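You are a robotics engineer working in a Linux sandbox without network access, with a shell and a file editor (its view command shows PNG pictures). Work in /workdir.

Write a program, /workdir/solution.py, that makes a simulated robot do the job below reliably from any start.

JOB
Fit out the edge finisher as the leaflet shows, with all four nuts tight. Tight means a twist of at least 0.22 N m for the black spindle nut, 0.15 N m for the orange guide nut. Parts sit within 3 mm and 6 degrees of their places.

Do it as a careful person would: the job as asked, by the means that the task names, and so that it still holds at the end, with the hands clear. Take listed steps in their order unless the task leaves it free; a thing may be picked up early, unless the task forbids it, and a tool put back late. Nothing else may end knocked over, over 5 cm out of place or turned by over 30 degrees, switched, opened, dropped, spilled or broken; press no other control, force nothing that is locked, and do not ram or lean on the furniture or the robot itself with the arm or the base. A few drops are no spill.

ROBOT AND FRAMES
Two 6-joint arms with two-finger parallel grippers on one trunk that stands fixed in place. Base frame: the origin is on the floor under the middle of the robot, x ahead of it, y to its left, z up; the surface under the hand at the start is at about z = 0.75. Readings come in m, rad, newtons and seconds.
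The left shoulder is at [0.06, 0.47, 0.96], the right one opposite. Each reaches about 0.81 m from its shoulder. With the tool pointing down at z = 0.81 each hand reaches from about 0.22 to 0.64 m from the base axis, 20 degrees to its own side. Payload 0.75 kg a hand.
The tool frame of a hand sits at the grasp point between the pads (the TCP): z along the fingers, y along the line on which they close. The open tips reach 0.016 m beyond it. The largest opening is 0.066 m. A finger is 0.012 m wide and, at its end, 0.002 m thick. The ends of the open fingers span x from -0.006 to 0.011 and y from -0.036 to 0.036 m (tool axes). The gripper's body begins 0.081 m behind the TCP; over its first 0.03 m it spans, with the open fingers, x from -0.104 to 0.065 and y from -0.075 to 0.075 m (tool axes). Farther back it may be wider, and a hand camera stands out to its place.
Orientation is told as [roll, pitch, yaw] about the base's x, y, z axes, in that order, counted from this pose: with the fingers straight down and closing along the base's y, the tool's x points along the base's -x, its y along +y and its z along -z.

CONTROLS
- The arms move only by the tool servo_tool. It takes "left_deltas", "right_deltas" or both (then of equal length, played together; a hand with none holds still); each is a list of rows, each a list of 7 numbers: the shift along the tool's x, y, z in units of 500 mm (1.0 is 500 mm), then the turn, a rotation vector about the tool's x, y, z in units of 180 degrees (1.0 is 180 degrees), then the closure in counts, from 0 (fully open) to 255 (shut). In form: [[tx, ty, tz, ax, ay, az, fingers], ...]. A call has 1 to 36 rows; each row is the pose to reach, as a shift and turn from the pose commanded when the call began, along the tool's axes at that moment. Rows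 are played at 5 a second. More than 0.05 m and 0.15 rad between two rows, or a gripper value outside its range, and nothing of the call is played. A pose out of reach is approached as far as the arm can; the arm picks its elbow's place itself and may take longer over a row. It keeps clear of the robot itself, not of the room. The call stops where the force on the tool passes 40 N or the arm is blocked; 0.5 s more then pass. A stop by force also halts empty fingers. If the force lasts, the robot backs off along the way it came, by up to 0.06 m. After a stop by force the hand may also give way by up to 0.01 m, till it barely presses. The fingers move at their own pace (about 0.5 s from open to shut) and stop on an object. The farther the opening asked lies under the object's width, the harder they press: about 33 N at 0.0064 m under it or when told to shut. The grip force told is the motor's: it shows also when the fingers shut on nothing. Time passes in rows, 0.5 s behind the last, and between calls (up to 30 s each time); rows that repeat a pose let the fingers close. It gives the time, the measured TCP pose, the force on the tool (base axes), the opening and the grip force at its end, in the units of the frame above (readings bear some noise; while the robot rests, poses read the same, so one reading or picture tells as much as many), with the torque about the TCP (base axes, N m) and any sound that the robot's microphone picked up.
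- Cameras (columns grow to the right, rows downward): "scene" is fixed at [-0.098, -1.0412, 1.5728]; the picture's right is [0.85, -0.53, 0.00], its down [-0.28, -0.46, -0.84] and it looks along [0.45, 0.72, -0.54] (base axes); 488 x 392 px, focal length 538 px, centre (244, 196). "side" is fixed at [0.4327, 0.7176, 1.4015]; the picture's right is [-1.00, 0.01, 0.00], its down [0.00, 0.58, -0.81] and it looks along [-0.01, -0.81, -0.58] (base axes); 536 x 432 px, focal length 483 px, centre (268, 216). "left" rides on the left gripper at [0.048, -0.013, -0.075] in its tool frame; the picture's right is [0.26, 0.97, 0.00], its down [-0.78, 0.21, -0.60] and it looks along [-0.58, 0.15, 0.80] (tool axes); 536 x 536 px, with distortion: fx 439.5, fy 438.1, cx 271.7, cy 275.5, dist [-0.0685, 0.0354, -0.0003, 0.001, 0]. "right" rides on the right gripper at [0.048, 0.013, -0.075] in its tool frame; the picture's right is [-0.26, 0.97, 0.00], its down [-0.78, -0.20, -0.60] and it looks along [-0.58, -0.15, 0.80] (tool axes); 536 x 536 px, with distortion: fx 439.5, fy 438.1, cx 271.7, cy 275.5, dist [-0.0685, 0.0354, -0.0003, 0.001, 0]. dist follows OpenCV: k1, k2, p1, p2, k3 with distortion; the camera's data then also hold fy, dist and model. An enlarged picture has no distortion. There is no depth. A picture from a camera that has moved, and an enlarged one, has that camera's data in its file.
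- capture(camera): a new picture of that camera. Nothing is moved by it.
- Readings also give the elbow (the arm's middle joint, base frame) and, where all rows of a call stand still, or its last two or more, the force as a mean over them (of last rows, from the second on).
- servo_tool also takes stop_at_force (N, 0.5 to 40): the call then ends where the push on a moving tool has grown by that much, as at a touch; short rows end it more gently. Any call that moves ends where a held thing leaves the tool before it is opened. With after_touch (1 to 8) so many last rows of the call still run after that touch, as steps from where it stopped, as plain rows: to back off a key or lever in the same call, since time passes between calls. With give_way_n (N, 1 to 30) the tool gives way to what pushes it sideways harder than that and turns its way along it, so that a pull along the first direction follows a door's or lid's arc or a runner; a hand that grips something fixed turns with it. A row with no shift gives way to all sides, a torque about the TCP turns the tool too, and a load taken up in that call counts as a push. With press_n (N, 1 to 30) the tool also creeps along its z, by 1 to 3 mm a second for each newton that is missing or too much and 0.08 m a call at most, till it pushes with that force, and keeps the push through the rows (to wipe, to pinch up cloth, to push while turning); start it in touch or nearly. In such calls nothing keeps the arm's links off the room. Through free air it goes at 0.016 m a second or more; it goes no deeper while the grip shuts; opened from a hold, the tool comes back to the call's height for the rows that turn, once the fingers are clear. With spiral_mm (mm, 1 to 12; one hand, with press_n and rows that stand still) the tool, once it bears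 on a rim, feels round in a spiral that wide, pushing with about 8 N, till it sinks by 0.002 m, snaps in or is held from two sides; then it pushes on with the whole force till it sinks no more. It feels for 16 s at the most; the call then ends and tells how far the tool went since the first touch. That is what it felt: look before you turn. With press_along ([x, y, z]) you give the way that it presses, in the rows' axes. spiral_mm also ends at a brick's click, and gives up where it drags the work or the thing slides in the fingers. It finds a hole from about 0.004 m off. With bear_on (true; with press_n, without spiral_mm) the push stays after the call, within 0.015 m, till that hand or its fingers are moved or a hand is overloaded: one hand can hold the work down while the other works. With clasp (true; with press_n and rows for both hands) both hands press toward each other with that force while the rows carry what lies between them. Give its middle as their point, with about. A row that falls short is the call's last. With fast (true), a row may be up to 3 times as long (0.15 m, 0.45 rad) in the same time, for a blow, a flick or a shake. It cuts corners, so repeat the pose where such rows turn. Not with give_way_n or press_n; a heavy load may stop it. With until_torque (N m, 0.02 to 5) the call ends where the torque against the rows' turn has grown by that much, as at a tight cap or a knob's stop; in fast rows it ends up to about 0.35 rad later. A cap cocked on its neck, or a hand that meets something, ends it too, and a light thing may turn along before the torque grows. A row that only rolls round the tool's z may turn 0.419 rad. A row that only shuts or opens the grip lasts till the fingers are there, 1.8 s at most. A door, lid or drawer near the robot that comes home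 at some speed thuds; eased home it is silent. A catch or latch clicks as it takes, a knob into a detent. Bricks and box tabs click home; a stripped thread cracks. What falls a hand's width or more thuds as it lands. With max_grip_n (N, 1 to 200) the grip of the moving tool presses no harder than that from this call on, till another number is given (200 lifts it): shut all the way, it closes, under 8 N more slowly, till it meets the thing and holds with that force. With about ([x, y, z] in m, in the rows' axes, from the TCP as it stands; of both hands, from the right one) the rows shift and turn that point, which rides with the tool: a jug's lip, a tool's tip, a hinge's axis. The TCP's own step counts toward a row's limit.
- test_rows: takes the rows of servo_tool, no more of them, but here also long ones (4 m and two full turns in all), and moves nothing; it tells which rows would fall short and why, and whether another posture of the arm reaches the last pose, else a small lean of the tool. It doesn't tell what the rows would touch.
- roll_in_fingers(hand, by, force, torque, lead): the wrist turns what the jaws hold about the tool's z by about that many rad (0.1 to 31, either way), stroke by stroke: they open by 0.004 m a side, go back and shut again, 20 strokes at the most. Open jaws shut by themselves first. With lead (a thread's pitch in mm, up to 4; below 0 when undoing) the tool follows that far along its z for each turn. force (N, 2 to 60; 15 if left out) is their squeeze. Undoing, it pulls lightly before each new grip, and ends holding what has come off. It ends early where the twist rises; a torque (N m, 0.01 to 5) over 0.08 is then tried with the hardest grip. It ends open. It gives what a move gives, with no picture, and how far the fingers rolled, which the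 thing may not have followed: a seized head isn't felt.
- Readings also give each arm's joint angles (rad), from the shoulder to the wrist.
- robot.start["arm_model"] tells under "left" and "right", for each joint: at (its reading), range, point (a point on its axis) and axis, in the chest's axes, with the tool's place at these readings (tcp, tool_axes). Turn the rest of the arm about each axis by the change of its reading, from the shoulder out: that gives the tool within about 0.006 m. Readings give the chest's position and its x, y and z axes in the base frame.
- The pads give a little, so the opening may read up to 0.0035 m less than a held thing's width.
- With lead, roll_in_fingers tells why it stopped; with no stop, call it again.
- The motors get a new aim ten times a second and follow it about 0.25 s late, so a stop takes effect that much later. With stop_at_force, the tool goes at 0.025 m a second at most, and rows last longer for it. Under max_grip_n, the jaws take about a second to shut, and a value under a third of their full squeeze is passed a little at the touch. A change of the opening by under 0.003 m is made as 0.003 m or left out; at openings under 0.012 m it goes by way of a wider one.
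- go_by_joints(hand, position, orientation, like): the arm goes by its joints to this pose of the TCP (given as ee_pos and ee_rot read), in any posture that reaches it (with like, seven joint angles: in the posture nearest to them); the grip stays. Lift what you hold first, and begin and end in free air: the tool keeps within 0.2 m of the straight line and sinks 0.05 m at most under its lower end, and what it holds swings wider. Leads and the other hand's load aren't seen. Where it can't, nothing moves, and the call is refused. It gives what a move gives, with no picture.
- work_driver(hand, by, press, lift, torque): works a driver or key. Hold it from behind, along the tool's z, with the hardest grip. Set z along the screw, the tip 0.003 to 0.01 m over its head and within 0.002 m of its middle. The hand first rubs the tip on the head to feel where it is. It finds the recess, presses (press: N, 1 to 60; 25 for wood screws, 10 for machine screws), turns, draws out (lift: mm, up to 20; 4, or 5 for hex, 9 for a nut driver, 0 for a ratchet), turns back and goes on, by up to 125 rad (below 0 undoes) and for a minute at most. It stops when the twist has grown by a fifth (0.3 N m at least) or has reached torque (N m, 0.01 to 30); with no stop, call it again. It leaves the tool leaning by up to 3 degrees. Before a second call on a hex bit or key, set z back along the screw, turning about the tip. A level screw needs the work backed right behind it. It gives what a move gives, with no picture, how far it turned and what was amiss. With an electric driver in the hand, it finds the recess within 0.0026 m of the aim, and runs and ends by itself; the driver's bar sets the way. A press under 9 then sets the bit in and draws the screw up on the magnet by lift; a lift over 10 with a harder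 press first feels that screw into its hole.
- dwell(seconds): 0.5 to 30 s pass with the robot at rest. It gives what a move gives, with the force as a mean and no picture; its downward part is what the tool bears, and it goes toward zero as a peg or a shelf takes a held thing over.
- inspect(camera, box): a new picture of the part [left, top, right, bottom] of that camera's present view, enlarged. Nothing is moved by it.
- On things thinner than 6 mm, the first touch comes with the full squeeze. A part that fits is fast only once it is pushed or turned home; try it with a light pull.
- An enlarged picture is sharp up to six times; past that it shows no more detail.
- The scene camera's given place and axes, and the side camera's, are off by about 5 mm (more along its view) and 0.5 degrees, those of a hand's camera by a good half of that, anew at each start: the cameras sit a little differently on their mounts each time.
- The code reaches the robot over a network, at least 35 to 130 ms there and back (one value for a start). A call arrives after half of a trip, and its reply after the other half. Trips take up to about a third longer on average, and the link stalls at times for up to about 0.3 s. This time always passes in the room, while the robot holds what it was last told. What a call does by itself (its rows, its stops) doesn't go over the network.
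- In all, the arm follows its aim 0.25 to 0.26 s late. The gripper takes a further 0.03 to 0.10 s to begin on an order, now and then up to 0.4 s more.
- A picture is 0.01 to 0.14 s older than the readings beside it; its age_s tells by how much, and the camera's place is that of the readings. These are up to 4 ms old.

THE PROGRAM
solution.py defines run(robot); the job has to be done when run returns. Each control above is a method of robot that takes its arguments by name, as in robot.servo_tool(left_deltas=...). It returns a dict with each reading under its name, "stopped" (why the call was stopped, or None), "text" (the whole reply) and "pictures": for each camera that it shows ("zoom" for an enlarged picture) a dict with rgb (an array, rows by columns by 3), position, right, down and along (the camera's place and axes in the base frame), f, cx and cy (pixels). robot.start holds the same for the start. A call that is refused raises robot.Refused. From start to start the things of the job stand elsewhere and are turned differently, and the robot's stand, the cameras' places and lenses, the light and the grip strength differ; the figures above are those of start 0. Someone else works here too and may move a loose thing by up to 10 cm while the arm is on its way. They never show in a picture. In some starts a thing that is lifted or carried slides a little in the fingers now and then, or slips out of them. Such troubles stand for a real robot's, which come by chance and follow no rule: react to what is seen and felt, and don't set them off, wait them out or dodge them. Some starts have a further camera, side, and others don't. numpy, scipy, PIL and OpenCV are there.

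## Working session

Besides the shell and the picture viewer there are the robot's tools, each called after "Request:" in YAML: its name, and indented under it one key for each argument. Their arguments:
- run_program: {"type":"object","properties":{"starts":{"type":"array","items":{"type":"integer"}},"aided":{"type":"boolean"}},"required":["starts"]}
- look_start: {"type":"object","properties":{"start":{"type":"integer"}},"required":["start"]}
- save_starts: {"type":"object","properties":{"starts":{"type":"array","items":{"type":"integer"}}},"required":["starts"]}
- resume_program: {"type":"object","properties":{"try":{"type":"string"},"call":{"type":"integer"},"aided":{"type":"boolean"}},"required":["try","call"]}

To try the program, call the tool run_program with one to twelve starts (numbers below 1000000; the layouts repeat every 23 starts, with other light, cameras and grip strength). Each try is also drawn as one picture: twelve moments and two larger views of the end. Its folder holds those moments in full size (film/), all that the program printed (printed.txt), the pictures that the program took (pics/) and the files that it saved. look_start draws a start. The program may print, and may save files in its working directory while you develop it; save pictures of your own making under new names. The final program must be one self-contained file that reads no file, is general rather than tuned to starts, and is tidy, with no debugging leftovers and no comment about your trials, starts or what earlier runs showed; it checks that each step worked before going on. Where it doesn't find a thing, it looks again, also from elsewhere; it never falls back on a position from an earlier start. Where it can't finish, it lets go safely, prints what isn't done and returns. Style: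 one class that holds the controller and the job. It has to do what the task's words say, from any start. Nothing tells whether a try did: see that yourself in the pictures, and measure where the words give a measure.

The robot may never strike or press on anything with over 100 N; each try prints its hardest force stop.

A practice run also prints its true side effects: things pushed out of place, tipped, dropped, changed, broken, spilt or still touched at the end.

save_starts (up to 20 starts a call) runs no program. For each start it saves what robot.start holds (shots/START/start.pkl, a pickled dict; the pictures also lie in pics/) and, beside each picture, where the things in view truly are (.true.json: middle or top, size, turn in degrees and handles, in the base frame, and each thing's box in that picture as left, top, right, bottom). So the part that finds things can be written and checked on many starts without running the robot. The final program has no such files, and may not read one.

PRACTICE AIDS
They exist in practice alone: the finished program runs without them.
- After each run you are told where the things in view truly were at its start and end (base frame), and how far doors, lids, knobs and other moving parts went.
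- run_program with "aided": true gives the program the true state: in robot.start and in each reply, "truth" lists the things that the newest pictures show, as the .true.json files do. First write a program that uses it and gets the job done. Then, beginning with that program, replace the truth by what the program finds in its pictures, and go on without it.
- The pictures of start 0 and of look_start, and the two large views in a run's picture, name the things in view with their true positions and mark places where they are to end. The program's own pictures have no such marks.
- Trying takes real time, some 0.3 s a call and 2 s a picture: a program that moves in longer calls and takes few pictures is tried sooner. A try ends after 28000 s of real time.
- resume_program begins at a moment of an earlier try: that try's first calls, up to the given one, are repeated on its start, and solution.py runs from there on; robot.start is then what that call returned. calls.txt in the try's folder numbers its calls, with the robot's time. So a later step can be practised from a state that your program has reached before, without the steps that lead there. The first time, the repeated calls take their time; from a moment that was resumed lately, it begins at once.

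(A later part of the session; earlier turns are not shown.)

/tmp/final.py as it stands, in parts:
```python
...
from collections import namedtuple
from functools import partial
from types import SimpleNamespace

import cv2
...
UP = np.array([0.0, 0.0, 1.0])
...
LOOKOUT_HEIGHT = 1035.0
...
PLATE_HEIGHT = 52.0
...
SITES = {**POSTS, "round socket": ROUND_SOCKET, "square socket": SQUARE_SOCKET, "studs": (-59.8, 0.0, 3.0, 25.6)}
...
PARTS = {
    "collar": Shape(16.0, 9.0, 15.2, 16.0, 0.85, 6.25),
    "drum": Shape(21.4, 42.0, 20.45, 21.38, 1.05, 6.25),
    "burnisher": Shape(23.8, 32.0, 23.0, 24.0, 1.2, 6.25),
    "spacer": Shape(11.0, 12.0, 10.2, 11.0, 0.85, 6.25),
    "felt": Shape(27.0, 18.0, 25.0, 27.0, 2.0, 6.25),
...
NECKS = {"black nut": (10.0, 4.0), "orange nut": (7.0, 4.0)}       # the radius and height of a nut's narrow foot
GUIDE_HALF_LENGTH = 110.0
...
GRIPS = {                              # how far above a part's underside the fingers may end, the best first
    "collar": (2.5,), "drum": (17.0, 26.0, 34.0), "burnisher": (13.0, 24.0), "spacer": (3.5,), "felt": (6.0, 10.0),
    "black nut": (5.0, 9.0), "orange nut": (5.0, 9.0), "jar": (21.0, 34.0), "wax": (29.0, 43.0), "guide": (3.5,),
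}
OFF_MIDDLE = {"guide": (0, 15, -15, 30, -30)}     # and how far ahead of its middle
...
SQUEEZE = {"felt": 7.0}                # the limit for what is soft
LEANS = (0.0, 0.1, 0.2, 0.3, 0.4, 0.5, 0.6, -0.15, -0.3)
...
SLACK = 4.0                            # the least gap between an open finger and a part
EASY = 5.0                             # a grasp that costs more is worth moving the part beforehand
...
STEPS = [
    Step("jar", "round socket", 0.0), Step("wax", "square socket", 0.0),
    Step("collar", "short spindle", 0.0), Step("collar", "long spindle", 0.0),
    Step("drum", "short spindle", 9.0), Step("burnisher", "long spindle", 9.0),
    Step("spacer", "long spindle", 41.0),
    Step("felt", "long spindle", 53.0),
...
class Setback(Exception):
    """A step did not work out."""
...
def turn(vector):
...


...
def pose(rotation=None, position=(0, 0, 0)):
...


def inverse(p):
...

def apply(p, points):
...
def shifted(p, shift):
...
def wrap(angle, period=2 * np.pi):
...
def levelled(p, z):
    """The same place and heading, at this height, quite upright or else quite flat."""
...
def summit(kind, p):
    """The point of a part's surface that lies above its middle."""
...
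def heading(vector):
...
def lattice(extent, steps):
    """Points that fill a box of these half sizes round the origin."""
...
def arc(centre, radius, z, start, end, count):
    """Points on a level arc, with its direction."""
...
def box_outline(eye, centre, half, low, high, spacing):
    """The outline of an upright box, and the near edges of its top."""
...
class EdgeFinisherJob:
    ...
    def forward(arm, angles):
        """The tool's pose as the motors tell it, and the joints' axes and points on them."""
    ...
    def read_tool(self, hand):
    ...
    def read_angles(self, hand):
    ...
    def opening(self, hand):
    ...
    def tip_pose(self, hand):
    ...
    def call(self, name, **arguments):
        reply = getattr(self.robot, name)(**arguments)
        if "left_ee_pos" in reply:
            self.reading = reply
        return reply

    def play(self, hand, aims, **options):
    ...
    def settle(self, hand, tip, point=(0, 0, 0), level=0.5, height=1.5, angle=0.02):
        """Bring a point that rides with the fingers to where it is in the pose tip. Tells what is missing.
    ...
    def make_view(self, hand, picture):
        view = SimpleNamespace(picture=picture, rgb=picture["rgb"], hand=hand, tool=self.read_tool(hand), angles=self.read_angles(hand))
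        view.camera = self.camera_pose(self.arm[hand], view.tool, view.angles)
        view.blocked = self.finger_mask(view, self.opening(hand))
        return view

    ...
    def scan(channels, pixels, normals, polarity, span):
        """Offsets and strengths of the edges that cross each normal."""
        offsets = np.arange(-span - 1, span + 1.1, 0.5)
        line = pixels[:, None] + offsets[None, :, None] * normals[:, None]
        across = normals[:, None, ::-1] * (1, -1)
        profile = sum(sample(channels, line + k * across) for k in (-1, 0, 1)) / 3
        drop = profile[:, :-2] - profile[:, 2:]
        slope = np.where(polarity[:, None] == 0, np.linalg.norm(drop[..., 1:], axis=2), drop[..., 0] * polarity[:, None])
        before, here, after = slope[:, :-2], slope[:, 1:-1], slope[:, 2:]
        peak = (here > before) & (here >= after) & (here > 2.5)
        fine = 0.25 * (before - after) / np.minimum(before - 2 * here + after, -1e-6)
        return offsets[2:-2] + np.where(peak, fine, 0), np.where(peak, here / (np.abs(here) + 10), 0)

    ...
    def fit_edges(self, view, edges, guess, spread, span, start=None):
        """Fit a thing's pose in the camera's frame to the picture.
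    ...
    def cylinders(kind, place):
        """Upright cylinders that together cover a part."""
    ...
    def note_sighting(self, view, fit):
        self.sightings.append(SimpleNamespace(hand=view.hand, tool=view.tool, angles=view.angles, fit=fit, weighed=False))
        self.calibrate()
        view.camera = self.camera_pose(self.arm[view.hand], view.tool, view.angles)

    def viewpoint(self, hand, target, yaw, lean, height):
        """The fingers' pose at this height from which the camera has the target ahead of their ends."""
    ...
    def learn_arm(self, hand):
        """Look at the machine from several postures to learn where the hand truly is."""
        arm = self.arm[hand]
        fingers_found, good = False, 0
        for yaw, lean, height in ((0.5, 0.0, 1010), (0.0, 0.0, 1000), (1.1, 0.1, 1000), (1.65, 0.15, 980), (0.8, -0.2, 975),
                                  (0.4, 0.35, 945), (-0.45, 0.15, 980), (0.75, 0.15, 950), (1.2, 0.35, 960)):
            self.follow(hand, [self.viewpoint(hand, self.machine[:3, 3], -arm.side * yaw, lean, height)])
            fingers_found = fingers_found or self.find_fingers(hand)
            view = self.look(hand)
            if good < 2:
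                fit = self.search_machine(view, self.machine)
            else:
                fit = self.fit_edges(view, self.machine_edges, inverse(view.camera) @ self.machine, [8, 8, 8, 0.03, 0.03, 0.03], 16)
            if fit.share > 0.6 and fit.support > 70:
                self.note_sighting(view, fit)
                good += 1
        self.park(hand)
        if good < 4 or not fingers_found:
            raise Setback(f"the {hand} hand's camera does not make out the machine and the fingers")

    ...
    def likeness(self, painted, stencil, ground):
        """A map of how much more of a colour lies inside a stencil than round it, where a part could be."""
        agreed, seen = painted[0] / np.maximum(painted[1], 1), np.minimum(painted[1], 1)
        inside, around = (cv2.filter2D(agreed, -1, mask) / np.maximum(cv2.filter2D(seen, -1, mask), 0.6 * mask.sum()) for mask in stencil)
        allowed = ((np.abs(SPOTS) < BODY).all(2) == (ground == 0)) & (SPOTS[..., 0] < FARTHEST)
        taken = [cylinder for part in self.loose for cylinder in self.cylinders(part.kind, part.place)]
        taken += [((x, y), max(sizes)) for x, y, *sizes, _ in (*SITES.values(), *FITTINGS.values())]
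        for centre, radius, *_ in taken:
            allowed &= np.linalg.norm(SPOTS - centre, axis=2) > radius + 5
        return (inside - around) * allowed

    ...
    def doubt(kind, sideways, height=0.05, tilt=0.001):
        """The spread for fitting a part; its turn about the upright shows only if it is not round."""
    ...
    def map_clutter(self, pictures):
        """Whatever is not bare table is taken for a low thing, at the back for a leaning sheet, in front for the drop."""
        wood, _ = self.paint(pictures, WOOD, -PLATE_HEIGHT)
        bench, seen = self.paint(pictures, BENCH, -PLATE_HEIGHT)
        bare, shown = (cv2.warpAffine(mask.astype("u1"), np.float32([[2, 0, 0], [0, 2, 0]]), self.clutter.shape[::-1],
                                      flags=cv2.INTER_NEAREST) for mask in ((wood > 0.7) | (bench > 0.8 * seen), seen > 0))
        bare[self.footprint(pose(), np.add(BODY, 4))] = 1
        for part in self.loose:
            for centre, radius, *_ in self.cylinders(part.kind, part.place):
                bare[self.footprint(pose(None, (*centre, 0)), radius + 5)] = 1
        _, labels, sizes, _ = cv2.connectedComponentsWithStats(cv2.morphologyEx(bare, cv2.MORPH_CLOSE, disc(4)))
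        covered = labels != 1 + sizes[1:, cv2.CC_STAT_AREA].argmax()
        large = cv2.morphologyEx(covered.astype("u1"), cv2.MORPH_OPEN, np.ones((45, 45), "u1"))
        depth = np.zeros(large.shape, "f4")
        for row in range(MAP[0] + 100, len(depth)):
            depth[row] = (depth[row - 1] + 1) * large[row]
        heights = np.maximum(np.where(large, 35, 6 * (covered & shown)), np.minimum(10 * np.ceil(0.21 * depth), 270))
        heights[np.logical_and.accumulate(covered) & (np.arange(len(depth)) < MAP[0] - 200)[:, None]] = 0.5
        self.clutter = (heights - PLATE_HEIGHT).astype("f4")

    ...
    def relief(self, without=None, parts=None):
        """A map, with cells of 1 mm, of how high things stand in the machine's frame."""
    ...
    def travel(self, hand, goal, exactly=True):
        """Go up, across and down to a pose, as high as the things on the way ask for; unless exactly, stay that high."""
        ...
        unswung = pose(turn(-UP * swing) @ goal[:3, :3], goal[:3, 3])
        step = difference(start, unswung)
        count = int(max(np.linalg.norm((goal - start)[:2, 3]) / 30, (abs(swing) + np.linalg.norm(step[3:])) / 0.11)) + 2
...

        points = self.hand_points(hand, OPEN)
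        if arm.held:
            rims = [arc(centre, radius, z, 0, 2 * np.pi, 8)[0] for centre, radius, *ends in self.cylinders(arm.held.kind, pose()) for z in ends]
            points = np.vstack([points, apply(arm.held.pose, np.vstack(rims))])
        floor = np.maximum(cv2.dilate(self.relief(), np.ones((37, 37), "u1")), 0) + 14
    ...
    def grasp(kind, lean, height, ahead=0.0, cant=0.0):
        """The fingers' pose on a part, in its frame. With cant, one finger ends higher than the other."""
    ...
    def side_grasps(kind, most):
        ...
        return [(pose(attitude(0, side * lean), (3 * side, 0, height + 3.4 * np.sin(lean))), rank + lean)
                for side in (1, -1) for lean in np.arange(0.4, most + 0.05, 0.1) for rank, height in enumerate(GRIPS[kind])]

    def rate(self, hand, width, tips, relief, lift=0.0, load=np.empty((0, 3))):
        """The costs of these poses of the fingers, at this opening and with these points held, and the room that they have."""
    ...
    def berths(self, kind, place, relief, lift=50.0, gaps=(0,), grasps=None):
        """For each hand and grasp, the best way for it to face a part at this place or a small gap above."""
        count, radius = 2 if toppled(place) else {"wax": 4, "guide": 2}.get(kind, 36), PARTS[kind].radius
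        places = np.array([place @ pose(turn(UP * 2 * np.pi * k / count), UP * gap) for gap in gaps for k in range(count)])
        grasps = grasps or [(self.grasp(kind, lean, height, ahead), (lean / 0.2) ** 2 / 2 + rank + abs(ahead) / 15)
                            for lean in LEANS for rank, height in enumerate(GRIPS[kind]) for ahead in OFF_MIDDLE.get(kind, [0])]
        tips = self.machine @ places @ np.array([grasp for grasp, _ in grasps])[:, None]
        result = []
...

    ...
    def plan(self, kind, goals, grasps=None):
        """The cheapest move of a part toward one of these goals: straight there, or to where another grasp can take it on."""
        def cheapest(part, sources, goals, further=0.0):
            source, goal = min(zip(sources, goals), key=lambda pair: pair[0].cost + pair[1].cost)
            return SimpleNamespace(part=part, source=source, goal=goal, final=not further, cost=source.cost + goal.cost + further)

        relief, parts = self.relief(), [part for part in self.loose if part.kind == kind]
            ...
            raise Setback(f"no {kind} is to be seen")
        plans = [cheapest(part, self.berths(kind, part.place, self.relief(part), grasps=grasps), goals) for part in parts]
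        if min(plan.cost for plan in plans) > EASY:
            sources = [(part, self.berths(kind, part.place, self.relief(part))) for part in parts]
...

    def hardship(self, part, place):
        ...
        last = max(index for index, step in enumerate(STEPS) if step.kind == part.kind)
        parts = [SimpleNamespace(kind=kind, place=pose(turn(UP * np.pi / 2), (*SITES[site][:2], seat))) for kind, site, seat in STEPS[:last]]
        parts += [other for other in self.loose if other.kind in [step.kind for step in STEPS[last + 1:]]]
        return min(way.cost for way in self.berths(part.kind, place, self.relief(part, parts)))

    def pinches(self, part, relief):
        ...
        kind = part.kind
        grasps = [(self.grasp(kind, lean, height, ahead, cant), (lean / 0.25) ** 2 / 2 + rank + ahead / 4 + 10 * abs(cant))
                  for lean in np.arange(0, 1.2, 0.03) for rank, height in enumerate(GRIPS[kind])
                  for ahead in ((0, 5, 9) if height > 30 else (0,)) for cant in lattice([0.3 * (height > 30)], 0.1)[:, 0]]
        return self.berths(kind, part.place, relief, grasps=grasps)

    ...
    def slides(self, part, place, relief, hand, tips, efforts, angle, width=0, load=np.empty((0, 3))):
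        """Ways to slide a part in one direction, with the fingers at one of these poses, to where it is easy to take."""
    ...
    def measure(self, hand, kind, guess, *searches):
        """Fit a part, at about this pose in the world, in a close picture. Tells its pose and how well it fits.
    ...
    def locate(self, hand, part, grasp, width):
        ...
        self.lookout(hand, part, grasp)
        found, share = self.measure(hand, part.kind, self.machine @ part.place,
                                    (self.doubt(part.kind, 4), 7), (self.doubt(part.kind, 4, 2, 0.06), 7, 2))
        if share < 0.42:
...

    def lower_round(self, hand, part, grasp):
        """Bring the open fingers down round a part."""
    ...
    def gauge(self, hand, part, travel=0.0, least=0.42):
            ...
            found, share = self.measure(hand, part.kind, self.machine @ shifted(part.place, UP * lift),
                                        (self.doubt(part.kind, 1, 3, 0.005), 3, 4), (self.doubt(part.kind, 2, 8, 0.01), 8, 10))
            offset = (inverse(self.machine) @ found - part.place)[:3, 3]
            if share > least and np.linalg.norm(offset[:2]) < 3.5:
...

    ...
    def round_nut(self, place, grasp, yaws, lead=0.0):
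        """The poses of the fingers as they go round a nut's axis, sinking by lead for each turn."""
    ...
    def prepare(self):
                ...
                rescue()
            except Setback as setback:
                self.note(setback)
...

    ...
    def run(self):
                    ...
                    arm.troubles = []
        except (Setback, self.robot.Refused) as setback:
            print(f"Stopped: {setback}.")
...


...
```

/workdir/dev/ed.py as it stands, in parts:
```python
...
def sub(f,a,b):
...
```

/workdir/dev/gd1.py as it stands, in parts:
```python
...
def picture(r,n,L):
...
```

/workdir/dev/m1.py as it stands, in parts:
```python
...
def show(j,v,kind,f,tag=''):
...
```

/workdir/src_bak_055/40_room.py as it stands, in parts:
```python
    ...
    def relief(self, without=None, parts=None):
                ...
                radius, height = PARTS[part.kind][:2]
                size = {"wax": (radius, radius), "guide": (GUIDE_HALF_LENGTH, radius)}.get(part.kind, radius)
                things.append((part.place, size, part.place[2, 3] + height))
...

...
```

```bash
cd /workdir; cat > dev/e_tmp.py <<'E'
import glob
R={
(10,126):'''        aim = np.clip(angles + sag + band * lead, arm.limits[:, 0] + 0.05, arm.limits[:, 1] - 0.05)
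        return self.forward(arm, aim)[0]''',
(20,22):'''        view = SimpleNamespace(picture=picture, rgb=picture["rgb"], hand=hand,
                               tool=self.read_tool(hand), angles=self.read_angles(hand))''',
(20,53):'''        inside = (points[..., 2] > 15) & ((pixels > 3) & (pixels < (width - 4, height - 4))).all(-1)''',
(20,73):'''        slope = np.where(polarity[:, None] == 0, np.linalg.norm(drop[..., 1:], axis=2),
                         drop[..., 0] * polarity[:, None])''',
(20,83):'''        products = (across * across, 2 * across * down, down * down)
        return cv2.merge([cv2.transform(product, np.array([[0.0, 1, 1, 1]])) for product in products])''',
(20,324):'''        self.sightings.append(SimpleNamespace(hand=view.hand, tool=view.tool, angles=view.angles,
                                              fit=fit, weighed=False))''',
(20,339):'''        for yaw, lean, height in ((0.5, 0.0, 1010), (0.0, 0.0, 1000), (1.1, 0.1, 1000),
                                  (1.65, 0.15, 980), (0.8, -0.2, 975), (0.4, 0.35, 945),''',
(20,340):'''                                  (-0.45, 0.15, 980), (0.75, 0.15, 950), (1.2, 0.35, 960)):''',
(20,347):'''                guess = inverse(view.camera) @ self.machine
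                fit = self.fit_edges(view, self.machine_edges, guess, [8, 8, 8, 0.03, 0.03, 0.03], 16)''',
(30,10):'''            spacing = 3 if kind == "guide" else 1.5
            edges = sum(box_outline(eye, middle, half, 0.3, shape.height - shape.drop, spacing), [])''',
(30,39):'''                across = np.tan(np.pi / count) * np.cross(UP, normal)
                a, b = (radius - 0.2) * (normal - across), (radius - 0.2) * (normal + across)''',
(30,49):'''        """Fit a part to a picture, after a search to its sides, along the line of sight and over its turns."""''',
(30,72):'''        fits = [self.fit_edges(view, edges, guess, spread, 5, start) for _, start in starts[:8]]
        return max(fits, key=lambda fit: fit.support)''',
(35,5):'''        """Look over the table, from more and more places, until all parts still needed are found. Tells the rest."""''',
(35,13):'''                    tip = self.viewpoint(hand, target, arm.side * (yaw + swing), lean + more, LOOKOUT_HEIGHT - drop)''',
(35,14):'''                    self.travel(hand, tip, exactly=False)''',
(35,22):'''        """Maps, with cells of 2 mm, of what an image holds at a height of the machine's frame, and where it shows."""''',
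(35,67):'''        inside, around = (cv2.filter2D(agreed, -1, mask) / np.maximum(cv2.filter2D(seen, -1, mask), 0.6 * mask.sum())
                          for mask in stencil)''',
(35,148):'''        for least, ground in product((1.85, 1.45)[:1 + thorough], (-PLATE_HEIGHT, 0.0)):''',
(35,168):'''        """What is not bare table is taken for a low thing, at the back for a leaning sheet, in front for the drop."""''',
(35,172):'''                                      flags=cv2.INTER_NEAREST)
                       for mask in ((wood > 0.7) | (bench > 0.8 * seen), seen > 0))''',
(40,24):'''                size = {"wax": (radius, radius), "guide": (GUIDE_HALF_LENGTH, radius)}.get(part.kind, radius)''',
(40,25):'''                place, top = part.place, summit(part.kind, part.place)''',
(40,73):'''        """How awkward poses of the fingers are, also for being near one that brought trouble; out of reach: inf."""''',
(40,90):'''        """Go up, across and down to a pose, as high as the things on the way ask for. Unless exactly, stay up."""''',
(40,107):'''            rims = [arc(centre, radius, z, 0, 2 * np.pi, 8)[0]
                    for centre, radius, *ends in self.cylinders(arm.held.kind, pose()) for z in ends]''',
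(45,15):'''                for side in (1, -1) for lean in np.arange(0.4, most + 0.05, 0.1)
                for rank, height in enumerate(GRIPS[kind])]''',
(45,18):'''        """The costs of poses of the fingers, at this opening and with these points held, and the room they have."""''',
(45,28):'''        places = np.array([place @ pose(turn(UP * 2 * np.pi * k / count), UP * gap)
                           for gap in gaps for k in range(count)])''',
(45,30):'''                            for lean in LEANS for rank, height in enumerate(GRIPS[kind])
                            for ahead in OFF_MIDDLE.get(kind, [0])]''',
(45,55):'''        remoteness = np.abs(spots[:, 1]) + np.abs(spots[:, 0] - 300)
        score = np.where(room > 16, np.minimum(room, 35) - remoteness / 10, -np.inf)''',
(45,65):'''        """For each free spot, the ways to put a part there in these grasps: upright, or lying to be stood up next."""''',
(45,72):'''                further = 3 * EASY + min(onward, 50)
                yield self.berths(kind, place, relief, grasps=[(grasp, effort + further) for grasp, effort in grasps])''',
(45,75):'''        """The cheapest move of a part toward one of these goals: straight there, or to where it is gripped anew."""''',
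(45,78):'''            return SimpleNamespace(part=part, source=source, goal=goal, final=not further,
                                   cost=source.cost + goal.cost + further)''',
(45,83):'''        plans = [cheapest(part, self.berths(kind, part.place, self.relief(part), grasps=grasps), goals)
                 for part in parts]''',
(45,98):'''        parts = [SimpleNamespace(kind=kind, place=pose(turn(UP * np.pi / 2), (*SITES[site][:2], seat)))
                 for kind, site, seat in STEPS[:last]]''',
(45,107):'''        grasps = [(self.grasp(kind, lean, height, ahead, cant),
                   (lean / 0.25) ** 2 / 2 + rank + ahead / 4 + 10 * abs(cant))''',
(45,109):'''                  for ahead in ((0, 5, 9) if height > 30 else (0,))
                  for cant in lattice([0.3 * (height > 30)], 0.1)[:, 0]]''',
(45,116):'''        reversed_place = part.place @ pose(turn((np.pi, 0, 0)), UP * PARTS[kind].height)
        for place in [part.place] if kind in ("jar", *NECKS) else [part.place, reversed_place]:''',
(45,127):'''        """Ways to slide a part in one direction, with the fingers at one of these poses, to a handier place."""''',
(45,135):'''            trailing = (pose(turn(UP * heading(front + shift - back)), front + shift)
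                        @ pose(None, -apply(inverse(place), front)))''',
(45,138):'''            moved = self.machine @ pose(None, shift) @ tips
            costs = np.maximum(costs, efforts + self.rate(hand, width, moved, relief, 40, load)[0])''',
(45,196):'''                    ways += self.slides(part, part.place, relief, hand, tips, efforts, angle, 24, load)''',
(45,193):'''                ways, load = [SimpleNamespace(cost=np.inf)], apply(inverse(grasp), outline)''',
(45,228):'''            yaws = heading(seated[:3, 3] - apply(inverse(self.machine), arm.shoulder)) + np.arange(2.4, -2.45, -0.1)''',
(45,235):'''                    worth = (last - first - 1) * (1 - 1.2 * lean) / (1 + cost[first:last].mean() / 8)''',
(45,236):'''                    options.append(SimpleNamespace(hand=hand, grasp=grasp, yaws=yaws[first:last], worth=worth))''',
(50,13):'''        squeezed = held and held.kind == kind and kind in SQUEEZE
        squashed = (self.opening(hand) + 0.7) / (2 * shape.radius) if squeezed else 1.0''',
(50,85):'''        in_fingers = inverse(self.tip_pose(hand)) @ self.machine @ part.place
        self.arm[hand].held = SimpleNamespace(kind=part.kind, pose=in_fingers)''',
(50,148):'''        """Take a part in a grasp that suits one of these goals, by way of the table if need be. Tells the plan."""''',
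(50,190):'''            shift = moved - aside * np.clip(moved @ aside, -2, 2) + shift
            return self.machine @ shifted(rod, shift) @ inverse(held.pose)''',
(50,195):'''            found, share = self.measure(hand, part.kind, self.machine @ part.place,
                                        (self.doubt(part.kind, 4), 7), (self.doubt(part.kind, 8), 16))''',
(50,224):'''            above = self.machine @ levelled(way.place, top + 8)
            self.settle(hand, above @ inverse(held.pose), held.pose[:3, 3], level=1, height=2)''',
(50,250):'''        """Lower the held part along what guides it. Where it catches, ease off and sway it.

        A round part slides the last bit alone.
        """''',
(50,265):'''        """How far above its place, up to about travel, a part on the machine stands; None if it does not show."""''',
(50,268):'''                                        (self.doubt(part.kind, 1, 3, 0.005), 3, 4),
                                        (self.doubt(part.kind, 2, 8, 0.01), 8, 10))''',
(50,278):'''        drops = [lead * (yaws[0] - yaw) / (2 * np.pi) for yaw in yaws]
        return np.array([self.machine @ pose(turn(UP * yaw), place[:3, 3] - UP * drop) @ grasp''',
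(50,279):'''                         for yaw, drop in zip(yaws, drops)])''',
(50,284):'''        yaws = heading(place[:, 0]) - np.arange(0.1, 2.4, 0.1)
        tips = self.round_nut(shifted(place, -2 * UP), inverse(held.pose), yaws)''',
(50,285):'''        costs, _ = self.rate(hand, 2 * (PARTS[held.kind].radius + SLACK), tips, self.relief())
        count = np.r_[np.isfinite(costs), False].argmin()''',
(50,292):'''        gripped = inverse(self.machine) @ self.tip_pose(way.hand) @ inverse(way.grasp)
        return middle + wrap(heading(gripped[:, 0]) - middle)''',
(50,338):'''        turned = SimpleNamespace(kind=nut.kind, place=pose(turn(UP * first), nut.place[:3, 3]))
        self.lower_round(way.hand, turned, way.grasp)''',
(60,5):'''        """See that the part fitted last sits where it belongs. If it is stuck, work it down, or else fit it anew."""''',
}
for f in sorted(glob.glob('/workdir/src_bak_063/*.py')):
    n=int(f.split('/')[-1][:2]);L=open(f).read().split('\n')
    for (m,k),t in R.items():
        if m==n: L[k-1]=t
    open(f.replace('src_bak_063','src'),'w').write('\n'.join(L))
from ed import *
sub('00_head.py','from functools import partial\n','from functools import partial\nfrom itertools import product\n')
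sub('20_fit.py','''        products = (across * across, 2 * across * down, down * down)
        return cv2.merge([cv2.transform(product, np.array([[0.0, 1, 1, 1]])) for product in products])''','''        squares = (across * across, 2 * across * down, down * down)
        return cv2.merge([cv2.transform(square, np.array([[0.0, 1, 1, 1]])) for square in squares])''')
sub('10_arm.py','''        reply = getattr(self.robot, name)(**arguments)
''','''        try:
            reply = getattr(self.robot, name)(**arguments)
        except self.robot.Refused as refusal:
            raise Setback(f"{name} was refused ({refusal})") from refusal
''')
s=open('/workdir/src/60_job.py').read().replace('except (Setback, self.robot.Refused) as setback','except Setback as setback');open('/workdir/src/60_job.py','w').write(s)
E
cd dev; python3 e_tmp.py; cd ..; awk 'length>120{print substr(FILENAME,5,2)":"FNR":"$0}' src/*.py; diff <(cat src_bak_063/*.py) <(cat src/*.py) | grep '^<' | awk 'length<=122' | cut -c1-150; cat src/*.py > /tmp/final.py; python3 /tmp/unused.py; grep -n "product" src/*.py
```

```text
<         reply = getattr(self.robot, name)(**arguments)
<                                   (0.4, 0.35, 945), (-0.45, 0.15, 980), (0.75, 0.15, 950), (1.2, 0.35, 960)):
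<                                 exactly=False)
<                 top = summit(part.kind, place)
<                 ways = [SimpleNamespace(cost=np.inf)]
<                     options.append(SimpleNamespace(hand=hand, grasp=grasp, yaws=yaws[first:last],
<                          for yaw in yaws])
<         except (Setback, self.robot.Refused) as setback:
<         except (Setback, self.robot.Refused) as setback:
['__init__']
src/00_head.py:9:from itertools import product
src/35_survey.py:149:        for least, ground in product((1.85, 1.45)[:1 + thorough], (-PLATE_HEIGHT, 0.0)):
```

```bash
cd /workdir; cat src/*.py > solution.py; python3 -c "import ast;ast.parse(open('solution.py').read())"; wc -l solution.py; grep -n "truth\|open(\|pickle\|print(" solution.py | cut -c1-140; cd dev; python3 c91.py | head -3
```

```text
2068 solution.py
1177:        bare[self.footprint(pose(), np.add(BODY, 4))] = 1
1180:                bare[self.footprint(pose(None, (*centre, 0)), radius + 5)] = 1
1193:    def footprint(self, place, size):
1220:            cells = self.footprint(place, size)
2017:        print(f"Setback: {setback}.")
2056:            print(f"Stopped: {setback}.")
2060:            print(f"The hands could not be cleared: {setback}.")
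2062:            print(f"Not done: the {step.kind} on the {step.site}.")
2064:            print("The edge finisher is fitted out and its four nuts are tight.")
(19, 'drum', 139.6, 96.5) gap 11 d 749 pinch inf rake 6.5 ('left', array([-47., 174.,   0.])) t 6
(19, 'drum', 159, 82) gap 8 d 772 pinch inf rake 8.6 ('left', array([-47., 174.,   0.])) t 6
(19, 'drum', 146, 83) gap 5 d 761 pinch inf rake 6.7 ('left', array([-52., 193.,   0.])) t 6
Traceback (most recent call last):
  File "/workdir/dev/c91.py", line 15, in <module>
    for x in mp.Pool(2).imap(one,C): print(*x,flush=True)
                                     ~~~~~^^^^^^^^^^^^^^^
BrokenPipeError: [Errno 32] Broken pipe
Exception ignored on flushing sys.stdout:
BrokenPipeError: [Errno 32] Broken pipe
```

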